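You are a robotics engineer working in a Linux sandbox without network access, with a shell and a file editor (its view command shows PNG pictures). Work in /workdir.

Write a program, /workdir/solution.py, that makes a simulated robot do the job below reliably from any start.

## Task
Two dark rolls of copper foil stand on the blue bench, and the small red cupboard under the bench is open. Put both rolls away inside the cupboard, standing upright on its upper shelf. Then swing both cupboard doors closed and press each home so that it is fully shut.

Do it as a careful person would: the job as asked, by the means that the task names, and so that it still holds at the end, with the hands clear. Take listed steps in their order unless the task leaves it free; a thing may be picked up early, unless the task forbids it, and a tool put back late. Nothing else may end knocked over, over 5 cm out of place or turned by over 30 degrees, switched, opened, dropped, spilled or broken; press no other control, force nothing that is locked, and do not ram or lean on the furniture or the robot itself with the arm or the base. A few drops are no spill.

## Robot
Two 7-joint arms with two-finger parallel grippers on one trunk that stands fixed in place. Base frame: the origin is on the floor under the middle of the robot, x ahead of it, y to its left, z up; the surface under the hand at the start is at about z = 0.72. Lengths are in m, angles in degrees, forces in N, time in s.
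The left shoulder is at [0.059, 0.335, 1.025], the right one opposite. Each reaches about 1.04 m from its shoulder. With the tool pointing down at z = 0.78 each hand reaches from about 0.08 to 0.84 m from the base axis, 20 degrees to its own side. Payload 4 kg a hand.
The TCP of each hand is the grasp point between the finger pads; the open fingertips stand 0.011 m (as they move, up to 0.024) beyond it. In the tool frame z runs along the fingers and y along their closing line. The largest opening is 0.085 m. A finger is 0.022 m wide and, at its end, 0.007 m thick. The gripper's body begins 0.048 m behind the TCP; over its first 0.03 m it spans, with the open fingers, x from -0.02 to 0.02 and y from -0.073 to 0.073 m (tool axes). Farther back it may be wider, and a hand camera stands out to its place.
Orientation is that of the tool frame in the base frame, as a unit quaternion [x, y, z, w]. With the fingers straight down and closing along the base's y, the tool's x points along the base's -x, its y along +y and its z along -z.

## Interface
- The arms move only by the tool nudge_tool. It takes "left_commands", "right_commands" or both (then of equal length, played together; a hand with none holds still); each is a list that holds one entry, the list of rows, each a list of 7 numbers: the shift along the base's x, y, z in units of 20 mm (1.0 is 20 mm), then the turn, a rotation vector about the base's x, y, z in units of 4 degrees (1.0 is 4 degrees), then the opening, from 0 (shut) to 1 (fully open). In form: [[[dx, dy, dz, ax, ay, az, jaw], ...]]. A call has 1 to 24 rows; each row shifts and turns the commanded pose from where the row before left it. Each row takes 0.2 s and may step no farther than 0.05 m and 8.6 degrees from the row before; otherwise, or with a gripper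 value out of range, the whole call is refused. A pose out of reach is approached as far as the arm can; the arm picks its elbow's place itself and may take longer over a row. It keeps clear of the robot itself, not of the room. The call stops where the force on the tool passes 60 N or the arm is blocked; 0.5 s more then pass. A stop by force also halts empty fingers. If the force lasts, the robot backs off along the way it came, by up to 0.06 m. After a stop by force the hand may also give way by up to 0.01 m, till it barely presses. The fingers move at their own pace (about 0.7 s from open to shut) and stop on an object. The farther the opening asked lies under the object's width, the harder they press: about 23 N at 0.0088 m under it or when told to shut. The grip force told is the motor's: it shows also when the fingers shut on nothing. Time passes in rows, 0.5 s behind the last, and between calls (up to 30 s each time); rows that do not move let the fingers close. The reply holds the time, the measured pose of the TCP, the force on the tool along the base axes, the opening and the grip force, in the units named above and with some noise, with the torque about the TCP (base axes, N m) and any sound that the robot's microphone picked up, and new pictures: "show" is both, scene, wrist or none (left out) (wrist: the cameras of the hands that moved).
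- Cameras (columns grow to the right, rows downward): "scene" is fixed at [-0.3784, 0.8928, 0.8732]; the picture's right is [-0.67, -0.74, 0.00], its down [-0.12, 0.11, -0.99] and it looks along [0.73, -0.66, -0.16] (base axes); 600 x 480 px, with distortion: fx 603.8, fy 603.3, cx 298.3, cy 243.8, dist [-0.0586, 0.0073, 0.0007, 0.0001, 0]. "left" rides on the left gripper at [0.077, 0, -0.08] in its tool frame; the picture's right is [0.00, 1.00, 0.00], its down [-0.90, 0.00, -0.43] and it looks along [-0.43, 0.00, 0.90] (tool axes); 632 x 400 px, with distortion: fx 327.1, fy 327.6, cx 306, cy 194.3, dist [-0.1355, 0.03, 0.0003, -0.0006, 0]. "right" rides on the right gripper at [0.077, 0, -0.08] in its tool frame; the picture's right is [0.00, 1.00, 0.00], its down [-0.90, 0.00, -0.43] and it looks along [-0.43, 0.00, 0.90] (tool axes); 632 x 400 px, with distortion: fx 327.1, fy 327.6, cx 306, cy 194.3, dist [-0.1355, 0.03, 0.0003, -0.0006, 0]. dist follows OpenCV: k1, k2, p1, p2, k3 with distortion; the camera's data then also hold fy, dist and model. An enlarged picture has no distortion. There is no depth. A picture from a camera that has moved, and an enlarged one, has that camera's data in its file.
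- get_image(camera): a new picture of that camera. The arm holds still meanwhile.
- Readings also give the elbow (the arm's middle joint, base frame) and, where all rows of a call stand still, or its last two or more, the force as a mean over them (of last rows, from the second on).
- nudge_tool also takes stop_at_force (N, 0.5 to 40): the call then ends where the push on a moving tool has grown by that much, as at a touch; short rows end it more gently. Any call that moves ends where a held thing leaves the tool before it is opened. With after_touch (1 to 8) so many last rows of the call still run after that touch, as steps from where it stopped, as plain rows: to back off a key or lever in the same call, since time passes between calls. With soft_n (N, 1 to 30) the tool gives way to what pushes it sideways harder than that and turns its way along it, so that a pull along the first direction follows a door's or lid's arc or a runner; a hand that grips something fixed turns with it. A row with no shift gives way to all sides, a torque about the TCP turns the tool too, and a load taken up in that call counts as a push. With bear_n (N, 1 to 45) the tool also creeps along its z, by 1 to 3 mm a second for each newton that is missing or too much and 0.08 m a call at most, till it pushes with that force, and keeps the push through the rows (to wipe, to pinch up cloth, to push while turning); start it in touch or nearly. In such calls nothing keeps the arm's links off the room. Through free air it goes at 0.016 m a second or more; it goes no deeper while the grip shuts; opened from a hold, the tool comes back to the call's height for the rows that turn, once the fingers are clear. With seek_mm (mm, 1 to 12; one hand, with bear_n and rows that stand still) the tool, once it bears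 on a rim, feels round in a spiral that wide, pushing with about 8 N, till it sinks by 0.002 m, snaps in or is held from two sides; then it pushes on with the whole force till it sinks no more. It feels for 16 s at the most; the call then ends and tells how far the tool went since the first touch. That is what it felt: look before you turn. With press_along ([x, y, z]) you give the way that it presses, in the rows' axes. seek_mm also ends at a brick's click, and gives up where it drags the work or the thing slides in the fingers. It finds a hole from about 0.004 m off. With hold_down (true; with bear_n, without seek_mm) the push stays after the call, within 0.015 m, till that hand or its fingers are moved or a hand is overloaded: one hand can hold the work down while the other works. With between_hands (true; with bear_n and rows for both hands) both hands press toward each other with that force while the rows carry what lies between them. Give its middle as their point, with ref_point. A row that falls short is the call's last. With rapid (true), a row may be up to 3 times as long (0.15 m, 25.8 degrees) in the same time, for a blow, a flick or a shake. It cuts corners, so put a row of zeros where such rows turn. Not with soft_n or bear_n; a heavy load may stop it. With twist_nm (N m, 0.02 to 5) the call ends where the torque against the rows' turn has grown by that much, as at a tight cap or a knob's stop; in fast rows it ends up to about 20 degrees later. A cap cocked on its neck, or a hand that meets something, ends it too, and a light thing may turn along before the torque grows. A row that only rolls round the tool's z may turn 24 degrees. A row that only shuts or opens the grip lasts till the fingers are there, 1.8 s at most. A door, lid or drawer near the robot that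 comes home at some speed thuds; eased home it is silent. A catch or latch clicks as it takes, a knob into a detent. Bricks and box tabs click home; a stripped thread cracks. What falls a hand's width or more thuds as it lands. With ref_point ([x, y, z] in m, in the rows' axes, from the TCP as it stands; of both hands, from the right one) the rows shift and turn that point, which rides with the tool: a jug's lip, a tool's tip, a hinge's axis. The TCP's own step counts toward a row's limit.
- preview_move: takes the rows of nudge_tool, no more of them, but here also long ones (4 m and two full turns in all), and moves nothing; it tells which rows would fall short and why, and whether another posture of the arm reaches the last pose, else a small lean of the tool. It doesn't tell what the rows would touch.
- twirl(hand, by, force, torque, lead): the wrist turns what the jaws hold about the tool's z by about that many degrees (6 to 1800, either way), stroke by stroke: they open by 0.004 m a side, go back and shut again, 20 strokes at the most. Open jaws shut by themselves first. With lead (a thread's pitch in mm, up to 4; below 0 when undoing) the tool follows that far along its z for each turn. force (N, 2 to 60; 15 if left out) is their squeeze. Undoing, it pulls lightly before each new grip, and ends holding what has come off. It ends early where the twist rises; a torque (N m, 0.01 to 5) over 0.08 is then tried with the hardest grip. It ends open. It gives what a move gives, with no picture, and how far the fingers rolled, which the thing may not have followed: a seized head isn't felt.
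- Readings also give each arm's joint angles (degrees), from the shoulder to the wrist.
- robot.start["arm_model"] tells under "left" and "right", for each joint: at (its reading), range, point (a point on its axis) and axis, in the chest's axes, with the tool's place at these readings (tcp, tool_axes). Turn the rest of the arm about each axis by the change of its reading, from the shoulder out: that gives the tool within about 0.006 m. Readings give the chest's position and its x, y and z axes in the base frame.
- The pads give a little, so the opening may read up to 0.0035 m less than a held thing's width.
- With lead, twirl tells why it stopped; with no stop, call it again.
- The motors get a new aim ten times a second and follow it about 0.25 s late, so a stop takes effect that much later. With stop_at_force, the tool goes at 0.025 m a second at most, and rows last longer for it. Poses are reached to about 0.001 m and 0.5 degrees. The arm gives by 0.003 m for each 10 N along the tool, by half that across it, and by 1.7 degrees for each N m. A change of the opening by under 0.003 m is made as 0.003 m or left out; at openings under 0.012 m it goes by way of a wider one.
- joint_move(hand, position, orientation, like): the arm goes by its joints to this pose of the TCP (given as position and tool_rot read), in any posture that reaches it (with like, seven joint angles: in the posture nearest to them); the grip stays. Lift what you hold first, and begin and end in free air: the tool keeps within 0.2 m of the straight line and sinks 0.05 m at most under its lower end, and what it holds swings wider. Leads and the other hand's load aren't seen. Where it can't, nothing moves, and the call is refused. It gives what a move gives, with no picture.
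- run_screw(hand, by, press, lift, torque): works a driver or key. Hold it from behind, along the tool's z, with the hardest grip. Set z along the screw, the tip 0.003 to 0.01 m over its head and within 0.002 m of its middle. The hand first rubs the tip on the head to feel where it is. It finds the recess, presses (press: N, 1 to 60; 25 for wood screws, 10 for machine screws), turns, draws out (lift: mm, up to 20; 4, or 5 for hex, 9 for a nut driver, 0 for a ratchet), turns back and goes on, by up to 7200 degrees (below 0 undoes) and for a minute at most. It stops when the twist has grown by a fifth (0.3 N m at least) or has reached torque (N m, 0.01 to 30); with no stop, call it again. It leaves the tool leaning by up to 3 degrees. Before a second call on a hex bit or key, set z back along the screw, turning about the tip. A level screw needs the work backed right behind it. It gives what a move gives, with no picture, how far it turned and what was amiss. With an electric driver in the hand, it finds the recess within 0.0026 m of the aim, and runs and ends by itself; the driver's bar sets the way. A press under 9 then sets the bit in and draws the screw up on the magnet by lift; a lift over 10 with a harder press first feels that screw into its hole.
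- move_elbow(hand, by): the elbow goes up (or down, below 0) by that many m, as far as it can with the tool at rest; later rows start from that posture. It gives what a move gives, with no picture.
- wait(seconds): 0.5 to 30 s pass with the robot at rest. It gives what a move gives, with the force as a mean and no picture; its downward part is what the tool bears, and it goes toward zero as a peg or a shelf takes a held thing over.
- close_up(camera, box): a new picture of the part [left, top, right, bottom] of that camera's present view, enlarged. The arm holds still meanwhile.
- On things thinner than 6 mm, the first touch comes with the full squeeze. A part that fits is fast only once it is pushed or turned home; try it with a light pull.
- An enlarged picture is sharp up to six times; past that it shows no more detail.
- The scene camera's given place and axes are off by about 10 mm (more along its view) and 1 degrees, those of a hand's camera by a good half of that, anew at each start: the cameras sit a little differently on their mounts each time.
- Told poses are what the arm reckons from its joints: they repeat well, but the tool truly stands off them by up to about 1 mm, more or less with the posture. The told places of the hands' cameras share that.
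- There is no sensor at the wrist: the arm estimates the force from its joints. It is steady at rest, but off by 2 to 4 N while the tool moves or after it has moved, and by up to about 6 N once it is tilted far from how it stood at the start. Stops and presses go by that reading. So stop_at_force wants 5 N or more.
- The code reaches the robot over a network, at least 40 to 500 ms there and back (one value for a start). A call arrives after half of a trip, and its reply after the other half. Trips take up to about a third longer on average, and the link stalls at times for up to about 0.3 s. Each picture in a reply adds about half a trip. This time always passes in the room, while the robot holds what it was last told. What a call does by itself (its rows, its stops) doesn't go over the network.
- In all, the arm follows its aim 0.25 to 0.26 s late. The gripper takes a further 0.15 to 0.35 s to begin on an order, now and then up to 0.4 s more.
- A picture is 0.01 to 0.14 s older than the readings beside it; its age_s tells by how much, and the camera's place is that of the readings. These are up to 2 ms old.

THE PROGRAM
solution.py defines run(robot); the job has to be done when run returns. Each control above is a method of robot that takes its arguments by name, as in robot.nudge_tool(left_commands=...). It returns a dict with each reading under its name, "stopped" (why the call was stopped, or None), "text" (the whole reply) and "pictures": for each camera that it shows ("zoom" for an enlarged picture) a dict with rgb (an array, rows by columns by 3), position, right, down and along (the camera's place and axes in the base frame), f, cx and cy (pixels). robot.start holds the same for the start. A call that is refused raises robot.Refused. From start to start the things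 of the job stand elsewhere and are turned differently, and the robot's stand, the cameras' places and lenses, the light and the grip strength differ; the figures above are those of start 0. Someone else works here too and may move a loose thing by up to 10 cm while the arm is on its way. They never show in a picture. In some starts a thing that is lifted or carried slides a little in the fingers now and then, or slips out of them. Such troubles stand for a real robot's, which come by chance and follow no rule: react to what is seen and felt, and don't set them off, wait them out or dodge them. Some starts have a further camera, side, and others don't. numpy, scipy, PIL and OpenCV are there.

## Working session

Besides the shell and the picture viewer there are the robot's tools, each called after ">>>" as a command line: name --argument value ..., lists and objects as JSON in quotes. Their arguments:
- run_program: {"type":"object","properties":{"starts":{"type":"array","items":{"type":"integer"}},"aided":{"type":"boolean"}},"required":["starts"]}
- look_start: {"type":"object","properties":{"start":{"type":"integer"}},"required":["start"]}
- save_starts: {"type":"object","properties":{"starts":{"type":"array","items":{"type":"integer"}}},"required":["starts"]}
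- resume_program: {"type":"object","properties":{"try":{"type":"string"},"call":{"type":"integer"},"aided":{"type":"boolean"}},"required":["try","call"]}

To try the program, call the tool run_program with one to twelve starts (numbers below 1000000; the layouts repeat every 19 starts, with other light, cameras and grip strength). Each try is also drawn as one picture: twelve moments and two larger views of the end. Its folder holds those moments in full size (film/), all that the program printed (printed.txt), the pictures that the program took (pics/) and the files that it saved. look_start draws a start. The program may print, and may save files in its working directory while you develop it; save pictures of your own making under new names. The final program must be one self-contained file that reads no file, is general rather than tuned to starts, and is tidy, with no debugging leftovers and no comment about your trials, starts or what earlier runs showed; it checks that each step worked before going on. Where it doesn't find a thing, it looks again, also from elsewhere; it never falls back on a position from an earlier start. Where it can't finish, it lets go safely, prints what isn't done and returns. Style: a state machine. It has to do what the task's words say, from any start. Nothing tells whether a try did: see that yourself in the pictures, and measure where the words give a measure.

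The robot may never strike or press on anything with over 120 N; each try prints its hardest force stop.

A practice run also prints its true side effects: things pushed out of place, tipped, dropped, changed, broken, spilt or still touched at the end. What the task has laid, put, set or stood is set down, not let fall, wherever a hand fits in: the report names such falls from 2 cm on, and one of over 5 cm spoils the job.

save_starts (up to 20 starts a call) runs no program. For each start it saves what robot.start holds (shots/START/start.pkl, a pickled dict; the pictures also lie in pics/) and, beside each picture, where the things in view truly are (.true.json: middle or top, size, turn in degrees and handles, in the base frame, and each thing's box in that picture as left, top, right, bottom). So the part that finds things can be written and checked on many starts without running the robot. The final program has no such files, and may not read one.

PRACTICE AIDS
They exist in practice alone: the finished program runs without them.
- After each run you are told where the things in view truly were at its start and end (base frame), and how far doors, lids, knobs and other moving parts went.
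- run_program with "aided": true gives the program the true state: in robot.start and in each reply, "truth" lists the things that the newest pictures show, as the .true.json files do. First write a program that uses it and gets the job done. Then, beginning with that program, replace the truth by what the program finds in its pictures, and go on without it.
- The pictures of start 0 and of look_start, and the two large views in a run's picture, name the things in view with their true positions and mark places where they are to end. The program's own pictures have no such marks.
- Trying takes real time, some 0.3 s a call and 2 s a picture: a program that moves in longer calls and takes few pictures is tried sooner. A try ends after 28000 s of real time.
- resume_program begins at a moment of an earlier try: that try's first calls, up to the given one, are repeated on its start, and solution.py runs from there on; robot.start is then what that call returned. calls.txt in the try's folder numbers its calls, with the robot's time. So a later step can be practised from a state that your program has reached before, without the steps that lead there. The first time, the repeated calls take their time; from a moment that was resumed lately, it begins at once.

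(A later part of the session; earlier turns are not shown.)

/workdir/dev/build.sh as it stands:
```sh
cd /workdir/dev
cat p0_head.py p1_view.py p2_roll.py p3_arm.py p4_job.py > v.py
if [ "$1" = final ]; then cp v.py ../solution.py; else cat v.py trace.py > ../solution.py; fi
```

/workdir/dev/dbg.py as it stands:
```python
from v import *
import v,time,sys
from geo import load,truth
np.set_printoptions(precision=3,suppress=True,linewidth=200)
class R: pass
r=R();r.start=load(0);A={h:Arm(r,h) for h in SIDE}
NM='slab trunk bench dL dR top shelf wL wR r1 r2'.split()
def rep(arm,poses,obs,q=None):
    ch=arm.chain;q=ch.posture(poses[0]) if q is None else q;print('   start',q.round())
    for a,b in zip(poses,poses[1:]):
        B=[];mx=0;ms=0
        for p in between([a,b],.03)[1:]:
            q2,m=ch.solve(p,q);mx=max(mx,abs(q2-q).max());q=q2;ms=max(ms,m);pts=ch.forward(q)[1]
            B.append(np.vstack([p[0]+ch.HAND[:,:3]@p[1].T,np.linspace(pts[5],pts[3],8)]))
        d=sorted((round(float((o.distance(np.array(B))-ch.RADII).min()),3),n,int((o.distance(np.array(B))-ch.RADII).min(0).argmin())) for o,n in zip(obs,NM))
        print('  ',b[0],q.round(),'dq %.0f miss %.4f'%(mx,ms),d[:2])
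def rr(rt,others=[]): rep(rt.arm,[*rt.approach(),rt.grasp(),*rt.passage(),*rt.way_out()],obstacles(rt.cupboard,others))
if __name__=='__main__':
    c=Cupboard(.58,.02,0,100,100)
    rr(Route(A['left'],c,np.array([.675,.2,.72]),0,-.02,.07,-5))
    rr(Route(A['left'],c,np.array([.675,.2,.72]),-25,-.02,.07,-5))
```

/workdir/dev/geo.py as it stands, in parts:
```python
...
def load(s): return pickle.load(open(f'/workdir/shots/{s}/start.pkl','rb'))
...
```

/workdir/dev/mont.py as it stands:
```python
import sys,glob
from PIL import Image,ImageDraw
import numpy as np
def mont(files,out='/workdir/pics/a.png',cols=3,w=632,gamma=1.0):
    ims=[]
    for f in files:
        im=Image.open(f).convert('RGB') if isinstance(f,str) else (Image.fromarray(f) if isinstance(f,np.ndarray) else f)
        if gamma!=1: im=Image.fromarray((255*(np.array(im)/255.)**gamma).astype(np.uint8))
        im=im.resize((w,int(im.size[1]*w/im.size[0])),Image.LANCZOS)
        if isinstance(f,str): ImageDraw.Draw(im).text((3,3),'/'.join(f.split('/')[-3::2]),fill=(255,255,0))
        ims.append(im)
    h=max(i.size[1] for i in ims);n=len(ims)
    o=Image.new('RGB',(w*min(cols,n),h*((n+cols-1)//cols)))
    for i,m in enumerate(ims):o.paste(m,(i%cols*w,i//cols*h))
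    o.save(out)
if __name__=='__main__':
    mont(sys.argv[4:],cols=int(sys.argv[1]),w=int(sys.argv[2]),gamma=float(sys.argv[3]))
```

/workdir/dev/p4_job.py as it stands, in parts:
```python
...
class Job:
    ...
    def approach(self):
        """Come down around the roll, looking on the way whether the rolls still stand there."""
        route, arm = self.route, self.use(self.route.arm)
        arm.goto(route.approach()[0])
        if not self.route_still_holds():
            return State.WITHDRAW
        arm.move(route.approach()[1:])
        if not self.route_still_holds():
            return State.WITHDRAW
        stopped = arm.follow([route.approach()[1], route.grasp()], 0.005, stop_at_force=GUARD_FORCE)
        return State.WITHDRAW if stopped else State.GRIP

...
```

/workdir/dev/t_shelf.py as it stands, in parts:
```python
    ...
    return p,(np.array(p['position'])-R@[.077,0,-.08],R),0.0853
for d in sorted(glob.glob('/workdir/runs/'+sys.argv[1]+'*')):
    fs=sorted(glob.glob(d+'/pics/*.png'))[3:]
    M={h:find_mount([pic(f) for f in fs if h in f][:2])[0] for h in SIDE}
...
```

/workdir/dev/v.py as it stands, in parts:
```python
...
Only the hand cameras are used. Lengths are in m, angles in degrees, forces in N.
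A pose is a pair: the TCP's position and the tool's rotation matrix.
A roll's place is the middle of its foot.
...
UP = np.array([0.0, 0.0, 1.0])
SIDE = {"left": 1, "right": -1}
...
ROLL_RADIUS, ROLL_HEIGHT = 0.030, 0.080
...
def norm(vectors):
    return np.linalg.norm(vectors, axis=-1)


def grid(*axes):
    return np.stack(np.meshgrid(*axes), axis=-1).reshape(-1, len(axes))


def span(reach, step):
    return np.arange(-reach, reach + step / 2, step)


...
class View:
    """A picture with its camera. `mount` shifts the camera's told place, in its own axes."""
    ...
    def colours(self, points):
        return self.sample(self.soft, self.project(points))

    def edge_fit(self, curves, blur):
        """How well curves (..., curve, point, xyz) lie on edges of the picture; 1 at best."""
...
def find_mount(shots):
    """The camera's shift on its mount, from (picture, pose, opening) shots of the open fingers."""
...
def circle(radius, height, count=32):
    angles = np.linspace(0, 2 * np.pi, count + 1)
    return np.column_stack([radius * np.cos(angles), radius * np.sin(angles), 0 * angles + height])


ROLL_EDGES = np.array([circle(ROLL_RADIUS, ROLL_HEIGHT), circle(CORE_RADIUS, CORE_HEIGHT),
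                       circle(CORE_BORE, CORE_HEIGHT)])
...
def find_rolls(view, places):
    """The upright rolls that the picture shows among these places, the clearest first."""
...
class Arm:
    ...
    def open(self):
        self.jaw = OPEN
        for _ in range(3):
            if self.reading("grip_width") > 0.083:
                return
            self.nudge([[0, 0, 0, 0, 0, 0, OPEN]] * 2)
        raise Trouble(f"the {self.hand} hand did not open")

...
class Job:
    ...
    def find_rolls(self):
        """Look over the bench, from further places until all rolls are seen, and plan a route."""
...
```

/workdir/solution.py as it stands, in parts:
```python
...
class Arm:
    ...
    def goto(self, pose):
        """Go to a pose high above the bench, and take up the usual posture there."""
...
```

>>> run_program --starts '[101,102,104,106]' --aided true

```text
start 101: the program ran to its end; ended at 197 s after 94 calls; force stops 0; side effects: none; picture: runs/013_start101/film.png
truly, at the start (base frame, m): roll of copper foil middle [0.652, 0.096, 0.762], turned -150.0 degrees; roll of copper foil middle [0.784, -0.407, 0.762], turned 92.0 degrees; left red cupboard door middle [0.533, 0.122, 0.341], turned to 100.0 degrees (shut 0.0, open 105.0); right red cupboard door middle [0.533, -0.282, 0.341], turned to 100.0 degrees (shut 0.0, open 105.0); gasket pick middle [0.857, 0.248, 0.728], turned -86.0 degrees; gasket ring middle [0.875, 0.1, 0.728]; gasket ring middle [0.872, 0.02, 0.727]
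truly, at the end (base frame, m): roll of copper foil middle [0.734, -0.012, 0.394], turned -148.0 degrees; roll of copper foil middle [0.736, -0.15, 0.394], turned 92.0 degrees; left red cupboard door middle [0.533, 0.122, 0.341], turned to 100.0 degrees (shut 0.0, open 105.0); right red cupboard door middle [0.533, -0.282, 0.341], turned to 100.0 degrees (shut 0.0, open 105.0); trimmed flask shell middle [0.712, 0.756, 0.903], turned 60.0 degrees
truly, parts that move: left red cupboard door turns from 0 (shut) to 105 (open) degrees: 100 at the start, 100 to 100 on the way, 100 at the end; right red cupboard door turns from 0 (shut) to 105 (open) degrees: 100 at the start, 100 to 100 on the way, 100 at the end; power switch of the foil press turns from 0 (shut) to 90 (open) degrees: 90 at the start, 90 to 90 on the way, 90 at the end; heat switch of the foil press turns from 0 (shut) to 90 (open) degrees: 90 at the start, 90 to 90 on the way, 90 at the end; dwell switch of the foil press turns from 0 (shut) to 90 (open) degrees: 0 at the start, 0 to 0 on the way, 0 at the end; bench scale tare button slides from 0 (shut) to 2 (open) mm: -0 at the start, -0 to -0 on the way, -0 at the end; stamp button of the foil press slides from 0 (shut) to 6 (open) mm: -0 at the start, -0 to -0 on the way, -0 at the end; stop button of the foil press slides from 0 (shut) to 6 (open) mm: -0 at the start, -0 to -0 on the way, -0 at the end
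Not done: the left door is not shut; the right door is not shut

start 102: the program ran to its end; ended at 207 s after 89 calls; force stops 0; side effects: none; picture: runs/013_start102/film.png
truly, at the start (base frame, m): roll of copper foil middle [0.604, 0.008, 0.762], turned 88.0 degrees; roll of copper foil middle [0.755, 0.115, 0.762], turned 63.0 degrees; left red cupboard door middle [0.533, 0.222, 0.341], turned to 100.0 degrees (shut 0.0, open 105.0); right red cupboard door middle [0.533, -0.182, 0.341], turned to 100.0 degrees (shut 0.0, open 105.0)
truly, at the end (base frame, m): roll of copper foil middle [0.731, -0.051, 0.394], turned 83.0 degrees; top red cupboard shelf top [0.862, 0.02, 0.352], turned -90.0 degrees; roll of copper foil middle [0.734, 0.087, 0.394], turned 78.0 degrees; left red cupboard door middle [0.533, 0.222, 0.341], turned to 100.0 degrees (shut 0.0, open 105.0); right red cupboard door middle [0.533, -0.182, 0.341], turned to 100.0 degrees (shut 0.0, open 105.0); trimmed flask shell middle [0.712, 0.856, 0.903], turned 60.0 degrees
truly, parts that move: left red cupboard door turns from 0 (shut) to 105 (open) degrees: 100 at the start, 100 to 100 on the way, 100 at the end; right red cupboard door turns from 0 (shut) to 105 (open) degrees: 100 at the start, 100 to 100 on the way, 100 at the end; bench scale tare button slides from 0 (shut) to 2 (open) mm: -0 at the start, -0 to -0 on the way, -0 at the end; dwell switch of the foil press turns from 0 (shut) to 90 (open) degrees: 0 at the start, 0 to 0 on the way, 0 at the end; stamp button of the foil press slides from 0 (shut) to 6 (open) mm: -0 at the start, -0 to -0 on the way, -0 at the end; stop button of the foil press slides from 0 (shut) to 6 (open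) mm: -0 at the start, -0 to -0 on the way, -0 at the end; heat switch of the foil press turns from 0 (shut) to 90 (open) degrees: 90 at the start, 90 to 90 on the way, 90 at the end; power switch of the foil press turns from 0 (shut) to 90 (open) degrees: 90 at the start, 90 to 90 on the way, 90 at the end
Not done: the left door is not shut; the right door is not shut

start 104: the program ran to its end; ended at 174 s after 69 calls; force stops 0; side effects: none; picture: runs/013_start104/film.png
truly, at the start (base frame, m): roll of copper foil middle [0.654, 0.06, 0.762], turned -103.0 degrees; roll of copper foil middle [0.538, -0.044, 0.762], turned 145.0 degrees; left red cupboard door middle [0.483, 0.222, 0.341], turned to 100.0 degrees (shut 0.0, open 105.0); right red cupboard door middle [0.483, -0.182, 0.341], turned to 100.0 degrees (shut 0.0, open 105.0); gasket ring middle [0.825, 0.2, 0.728]; gasket pick middle [0.807, 0.348, 0.728], turned -86.0 degrees; gasket ring middle [0.822, 0.12, 0.727]; gasket tray middle [0.865, 0.12, 0.731], turned -90.0 degrees; gasket ring middle [0.829, 0.042, 0.727]; bench scale tare button middle [0.804, -0.295, 0.739], slid to -0.0 (shut 0.0, open 0.002); gasket ring middle [0.905, 0.194, 0.728]; gasket ring middle [0.901, 0.114, 0.727]
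truly, at the end (base frame, m): roll of copper foil middle [0.681, 0.091, 0.394], turned -99.0 degrees; top red cupboard shelf top [0.812, 0.02, 0.352], turned -90.0 degrees; roll of copper foil middle [0.682, -0.049, 0.394], turned 152.0 degrees; left red cupboard door middle [0.483, 0.222, 0.341], turned to 100.0 degrees (shut 0.0, open 105.0); right red cupboard door middle [0.483, -0.182, 0.341], turned to 100.0 degrees (shut 0.0, open 105.0); untrimmed flask shell middle [0.852, -0.513, 0.903], turned -110.0 degrees
truly, parts that move: left red cupboard door turns from 0 (shut) to 105 (open) degrees: 100 at the start, 100 to 100 on the way, 100 at the end; right red cupboard door turns from 0 (shut) to 105 (open) degrees: 100 at the start, 100 to 100 on the way, 100 at the end; bench scale tare button slides from 0 (shut) to 2 (open) mm: -0 at the start, -0 to -0 on the way, -0 at the end; dwell switch of the foil press turns from 0 (shut) to 90 (open) degrees: 0 at the start, 0 to 0 on the way, 0 at the end; stamp button of the foil press slides from 0 (shut) to 6 (open) mm: -0 at the start, -0 to -0 on the way, -0 at the end; heat switch of the foil press turns from 0 (shut) to 90 (open) degrees: 90 at the start, 90 to 90 on the way, 90 at the end; power switch of the foil press turns from 0 (shut) to 90 (open) degrees: 90 at the start, 90 to 90 on the way, 90 at the end; stop button of the foil press slides from 0 (shut) to 6 (open) mm: -0 at the start, -0 to -0 on the way, -0 at the end
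Not done: the left door is not shut; the right door is not shut

start 106: the program ran to its end; ended at 182 s after 72 calls; force stops 0; side effects: none; picture: runs/013_start106/film.png
truly, at the start (base frame, m): roll of copper foil middle [0.55, -0.117, 0.762], turned -7.0 degrees; roll of copper foil middle [0.533, 0.056, 0.762], turned -78.0 degrees; left red cupboard door middle [0.483, 0.222, 0.341], turned to 100.0 degrees (shut 0.0, open 105.0); right red cupboard door middle [0.483, -0.182, 0.341], turned to 100.0 degrees (shut 0.0, open 105.0); bench scale tare button middle [0.804, -0.295, 0.739], slid to -0.0 (shut 0.0, open 0.002); bench scale middle [0.89, -0.24, 0.729], turned -90.0 degrees; pliers middle [0.872, -0.083, 0.728], turned 5.0 degrees; untrimmed flask shell middle [0.852, -0.513, 0.903], turned -110.0 degrees; gasket ring middle [0.829, 0.042, 0.727]; stop button of the foil press middle [0.988, -0.07, 0.785], slid to -0.0 (shut 0.0, open 0.006)
truly, at the end (base frame, m): roll of copper foil middle [0.683, -0.05, 0.394], turned 4.0 degrees; roll of copper foil middle [0.684, 0.091, 0.394], turned -84.0 degrees; left red cupboard door middle [0.483, 0.222, 0.341], turned to 100.0 degrees (shut 0.0, open 105.0); right red cupboard door middle [0.483, -0.182, 0.341], turned to 100.0 degrees (shut 0.0, open 105.0); trimmed flask shell middle [0.662, 0.856, 0.903], turned 60.0 degrees; untrimmed flask shell middle [0.852, -0.513, 0.903], turned -110.0 degrees
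truly, parts that move: left red cupboard door turns from 0 (shut) to 105 (open) degrees: 100 at the start, 100 to 100 on the way, 100 at the end; right red cupboard door turns from 0 (shut) to 105 (open) degrees: 100 at the start, 100 to 100 on the way, 100 at the end; bench scale tare button slides from 0 (shut) to 2 (open) mm: -0 at the start, -0 to -0 on the way, -0 at the end; stop button of the foil press slides from 0 (shut) to 6 (open) mm: -0 at the start, -0 to -0 on the way, -0 at the end; stamp button of the foil press slides from 0 (shut) to 6 (open) mm: -0 at the start, -0 to -0 on the way, -0 at the end; dwell switch of the foil press turns from 0 (shut) to 90 (open) degrees: 0 at the start, 0 to 0 on the way, 0 at the end
Not done: the left door is not shut; the right door is not shut
```

```bash
cd /workdir && sh dev/build.sh final; cd dev; python3 t_shelf.py 013 | sed 's/g\/r//g;s/b\/r//g'
```

```text
101 057_left.png 1 ['0.58+ r173  0.77  0.54']
101 060_left.png 1 ['0.53+ r159  0.77  0.54']
101 062_left.png 1 ['0.53+ r153  0.77  0.54']
101 107_right.png 1 ['0.58+ r207  0.77  0.53']
101 109_right.png 2 ['0.62+ r215  0.78  0.54', '0.48+ r169  0.77  0.53']
101 111_right.png 2 ['0.59+ r221  0.78  0.53', '0.51+ r175  0.77  0.53']
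101 113_right.png 2 ['0.59+ r214  0.78  0.54', '0.53+ r192  0.77  0.53']
102 043_right.png 1 ['0.56+ r175  0.75  0.53']
102 045_right.png 1 ['0.53+ r217  0.77  0.53']
102 048_right.png 1 ['0.56+ r211  0.75  0.52']
102 103_left.png 1 ['0.56+ r227  0.80  0.57']
102 105_left.png 2 ['0.56+ r192  0.77  0.54', '0.52+ r225  0.79  0.57']
102 107_left.png 2 ['0.57+ r179  0.76  0.54', '0.51+ r209  0.79  0.56']
102 110_left.png 2 ['0.53+ r169  0.76  0.54', '0.52+ r207  0.79  0.56']
104 051_right.png 1 ['0.51+ r55  0.75  0.48']
104 054_right.png 1 ['0.56+ r72  0.75  0.48']
104 056_right.png 1 ['0.48+ r67  0.74  0.45']
104 080_left.png 2 ['0.58+ r219  0.79  0.57', '0.47+ r73  0.72  0.48']
104 083_left.png 2 ['0.56+ r200  0.78  0.57', '0.47+ r69  0.72  0.45']
104 085_left.png 2 ['0.53+ r57  0.71  0.45', '0.53+ r201  0.78  0.57']
106 056_left.png 1 ['0.61+ r236  0.78  0.54']
106 058_left.png 1 ['0.58+ r249  0.79  0.55']
106 060_left.png 1 ['0.55+ r219  0.78  0.54']
106 084_right.png 2 ['0.52+ r155  0.78  0.54', '0.44+ r37  0.61  0.34']
106 086_right.png 2 ['0.58+ r49  0.72  0.42', '0.56+ r163  0.78  0.54']
106 088_right.png 2 ['0.56+ r152  0.78  0.54', '0.48+ r50  0.72  0.40']
```

```bash
cd /workdir/dev && nproc && cat > t_close.py <<'E'
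from dbg import *
import glob,json,os
from PIL import Image
from multiprocessing import Pool
CA=np.array([[0,1,0],[-.902,0,-.4318],[-.4318,0,.902]])
def pic(f):
    p=json.load(open(f[:-3]+'json'));p['rgb']=np.array(Image.open(f).convert('RGB'))
    R=Rotation.from_matrix(np.array([p['right'],p['down'],p['along']]).T@CA).as_matrix()
    return p,(np.array(p['position'])-R@[.077,0,-.08],R),0.0853
def one(d):
    out=[];fs=[f for f in sorted(glob.glob(d+'/pics/*.png')) if '/000_' not in f]
    M={h:find_mount([pic(f) for f in fs if h in f][:2]) for h in SIDE}
    for f in fs:
        p,pose,_=pic(f);z=pose[0][2];ax=pose[1][:,2]
        if abs(ax[2]+0.5)>0.02: continue
        h=np.r_[ax[:2],0]/norm(ax[:2])
        if abs(z-0.935)<.004: kind,e='a1',pose[0]+0.073*h-0.215*UP
        elif abs(z-0.85)<.004: kind,e='a2',pose[0]+0.048*h-0.13*UP
        elif abs(z-0.772)<.014: kind,e='hand',pose[0]-0.045*UP
        elif abs(z-0.4)<.012: kind,e='shelf',pose[0]-0.045*UP
        else: continue
        view=View(p,M['left' if 'left' in f else 'right'][0])
        g=e+grid(span(.02,.002),span(.02,.002),[0] if kind[0]=='a' else np.arange(-.024,.016,.004))
        found=find_rolls(view,g)
        keep=v.has_roll_colours;v.has_roll_colours=lambda view,pl:np.ones(len(pl),bool)
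        allf=find_rolls(view,g);v.has_roll_colours=keep
        if not allf: out.append((f,kind,0,0,0,0,0,0));continue
        pl=allf[0];r,gg,b=view.colours(pl+circle(0.008,ROLL_HEIGHT,6))
        r2,g2,b2=view.colours(pl+circle(0.022,ROLL_HEIGHT,10))
        out.append((f,kind,len(found),view.edge_fit(pl+ROLL_EDGES,1.0),np.median(r),np.median(gg/(r+.1)),np.median(b/(r+.1)),((r2>1.1*np.maximum(g2,b2))|(r2>200)).mean()))
    return out,[m[1] for m in M.values()]
if __name__=='__main__':
    ds=[d for k in sys.argv[1:] for d in sorted(glob.glob('/workdir/runs/'+k+'*'))]
    res=Pool(4).map(one,ds);O=[o for r in res for o in r[0]]
    print('mount scores',np.sort([s for r in res for s in r[1]])[:6])
    for kind in ('a1','a2','hand','shelf'):
        K=[o for o in O if o[1]==kind];A_=np.array([o[3:] for o in K if o[3]])
        print(kind,len(K),'min',A_.min(0),'max',A_.max(0))
        print('   none:',[o[0][14:].replace('_start',':').replace('/pics','')[:-4] for o in K if not o[3]])
        print('   colour miss:',[(o[0][14:],np.round(o[3:],2)) for o in K if o[3] and not o[2]])
E
OMP_NUM_THREADS=1 timeout 570 python3 t_close.py 008 009 012
```

```text
2
mount scores [0.39  0.435 0.444 0.476 0.481 0.487]
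a1 85 min [  0.653 206.483   0.779   0.522   1.   ] max [  0.722 254.82    0.921   0.676   1.   ]
   none: ['008:14/052_left', '008:2/029_left', '008:4/028_left', '008:6/028_left', '009:22/072_left', '009:27/052_left', '009:29/028_left', '009:37/053_left', '012:101/029_left', '012:105/028_left', '012:106/029_left', '012:109/053_left']
   colour miss: []
a2 73 min [  0.66  208.344   0.77    0.525   1.   ] max [  0.746 254.913   0.956   0.692   1.   ]
   none: ['008:7/029_right', '009:28/060_left', '009:34/035_right', '012:102/029_right']
   colour miss: []
hand 153 min [  0.638 212.686   0.79    0.516   0.909] max [  0.753 254.991   0.958   0.697   1.   ]
   none: []
   colour miss: []
shelf 59 min [ 0.506 43.048  0.656  0.362  0.909] max [  0.696 240.93    0.804   0.567   1.   ]
   none: []
   colour miss: []
```

```bash
cd /workdir && python3 dev/mont.py 5 330 0.8 runs/012_start101/pics/029_left.png runs/012_start105/pics/028_left.png runs/012_start106/pics/029_left.png runs/012_start109/pics/053_left.png runs/012_start102/pics/029_right.png; md5sum solution.py; grep -cE "pickle|trace" solution.py; awk 'length>100' solution.py
```

```text
5346bbff5bbadbf754e814e7ab9a81d6  solution.py
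0
```

View /workdir/pics/a.png

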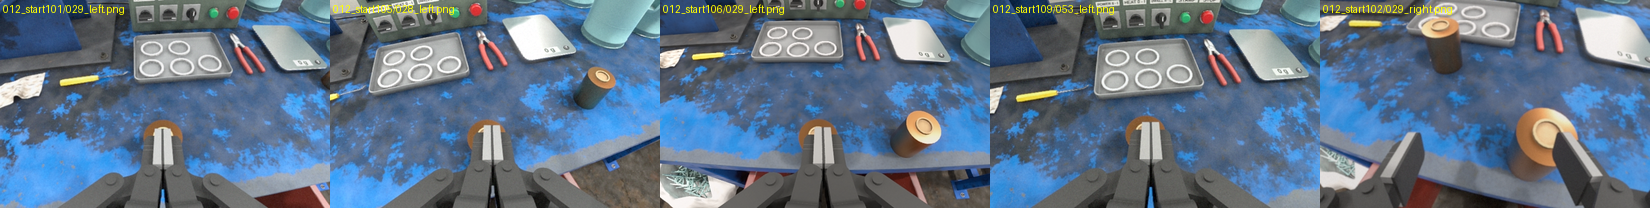

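```bash
cd /workdir && python3 - <<'E'
p='dev/p4_job.py'
s=open(p).read()
s=s.replace('''        arm.goto(route.approach()[0])
        if not''','''        arm.goto(route.approach()[0])
        arm.open()
        if not''')
open(p,'w').write(s)
E
sh dev/build.sh final; md5sum solution.py; sed -n '/^class Job/,$p' solution.py | sed -n '68,175p'
```

```text
581d3f6ac7f28a7a900d727b3e3cc324  solution.py
        for (ahead, outward), arm in itertools.product(shifts, arms):
            position, rotation = arm.ready
            arm.goto((position + (ahead, outward * arm.side, 0), rotation))
            arm.open()
            self.waiting = merge(self.waiting, self.rolls_on_bench(arm))
            if len(self.waiting) >= missing:
                break
        if not self.waiting:
            raise Trouble("no further roll stands on the bench")
        self.route = choose_route(self.arms, self.cupboard, self.waiting, self.stowed)
        return State.APPROACH

    # States: one roll.

    def approach(self):
        """Come down around the roll, looking on the way whether the rolls still stand there."""
        route, arm = self.route, self.use(self.route.arm)
        arm.goto(route.approach()[0])
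        arm.open()
        if not self.route_still_holds():
            return State.WITHDRAW
        arm.move(route.approach()[1:])
        if not self.route_still_holds():
            return State.WITHDRAW
        stopped = arm.follow([route.approach()[1], route.grasp()], 0.005, stop_at_force=GUARD_FORCE)
        return State.WITHDRAW if stopped else State.GRIP

    def grip(self):
        return State.CARRY_TO_EDGE if self.take_hold() else State.WITHDRAW

    def carry_to_edge(self):
        """Carry the roll low over the bench, and go on only if it still sits well in the hand."""
        arm, seated = self.arm, self.route.grasp()[0] - self.route.place
        position, rotation = arm.pose()
        stopped = arm.follow([(position + BENCH_LIFT * UP, rotation), self.route.passage()[0]])
        place = None if stopped else self.roll_in_hand()
        if place is None or norm(arm.pose()[0] - place - seated) > 0.008:
            return State.PUT_BACK
        return State.CARRY_INSIDE

    def put_back(self):
        """Stand a badly held roll on the bench, to take it afresh."""
        if self.arm.holds_roll():
            self.stand_roll_on(BENCH_TOP)
        return State.WITHDRAW

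    def carry_inside(self):
        arm, passage = self.arm, self.route.passage()
        self.way_out = self.route.way_out()
        stopped = arm.follow(passage[1:], 0.0495)
        if not arm.holds_roll():
            print("The roll slipped out of the hand.")
            return State.CHECK_SHELF
        if stopped and not self.is_over_shelf():
            raise Trouble(f"the way into the cupboard is blocked ({stopped})")
        return State.SET_DOWN

    def set_down(self):
        self.stand_roll_on(SHELF_TOP)
        return State.CHECK_SHELF

    def check_shelf(self):
        """Count, from the cupboard's mouth, the rolls that stand upright well in on the shelf."""
        arm, cupboard = self.arm, self.cupboard
        if cupboard.depth(arm.pose()[0]) < -0.02:
            arm.move(rest_of(self.route.passage()[:-1], arm.pose()))
        shelf, seen = cupboard.places((SHELF_SETBACK, 0.3), 0.17, SHELF_TOP, 0.0025), []
        for pose in self.route.shelf_lookouts():
            arm.move([pose], 0.02)
            arm.open()
            seen = merge(seen, find_rolls(arm.look(), shelf))
            if len(seen) > len(self.stowed):
                break
        self.stowed = [roll for roll in seen if cupboard.depth(roll) > LEAST_DEPTH]
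        if len(self.stowed) < len(seen):
            self.route.place = min(seen, key=cupboard.depth)
            return State.MOVE_FARTHER_IN
        return State.WITHDRAW

    def move_farther_in(self):
        """Take up a roll that stands at the shelf's edge and bring it to its slot."""
        arm, route = self.arm, self.route
        route.pick_yaw = self.cupboard.yaw + route.stow_yaw
        before, around, slot = route.grasp(back=0.07, up=0.02), route.grasp(), route.passage()[-1]
        room = arm.chain.margin([before, around, slot], obstacles(self.cupboard, self.stowed))
        if room < LEAST_CLEARANCE:
            raise Trouble("a roll at the shelf's edge cannot be moved in")
        arm.move([before, around], 0.015)
        if not self.take_hold():
            arm.move([before], 0.015)
            return State.CHECK_SHELF
        arm.follow([route.grasp(up=SHELF_LIFT), slot], 0.015)
        return State.SET_DOWN if arm.holds_roll() else State.CHECK_SHELF

    def withdraw(self):
        self.leave()
        return State.FIND_ROLLS if len(self.stowed) < ROLL_COUNT else State.SWING_DOOR

    # States: the doors.

    def swing_door(self):
        """Reach down outside a door with the hand of its side and push it along its arc."""
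        hand, cupboard = self.open_doors[0], self.cupboard
        arm = self.use(next(arm for arm in self.arms if arm.hand == hand))
        angle = max(getattr(cupboard, hand), 60)
        outside = door_pose(cupboard, hand, angle, 0.035)
        entry = above_door(cupboard, hand, outside)
        arc = [door_pose(cupboard, hand, at) for at in np.linspace(angle, 5, 12)]
```

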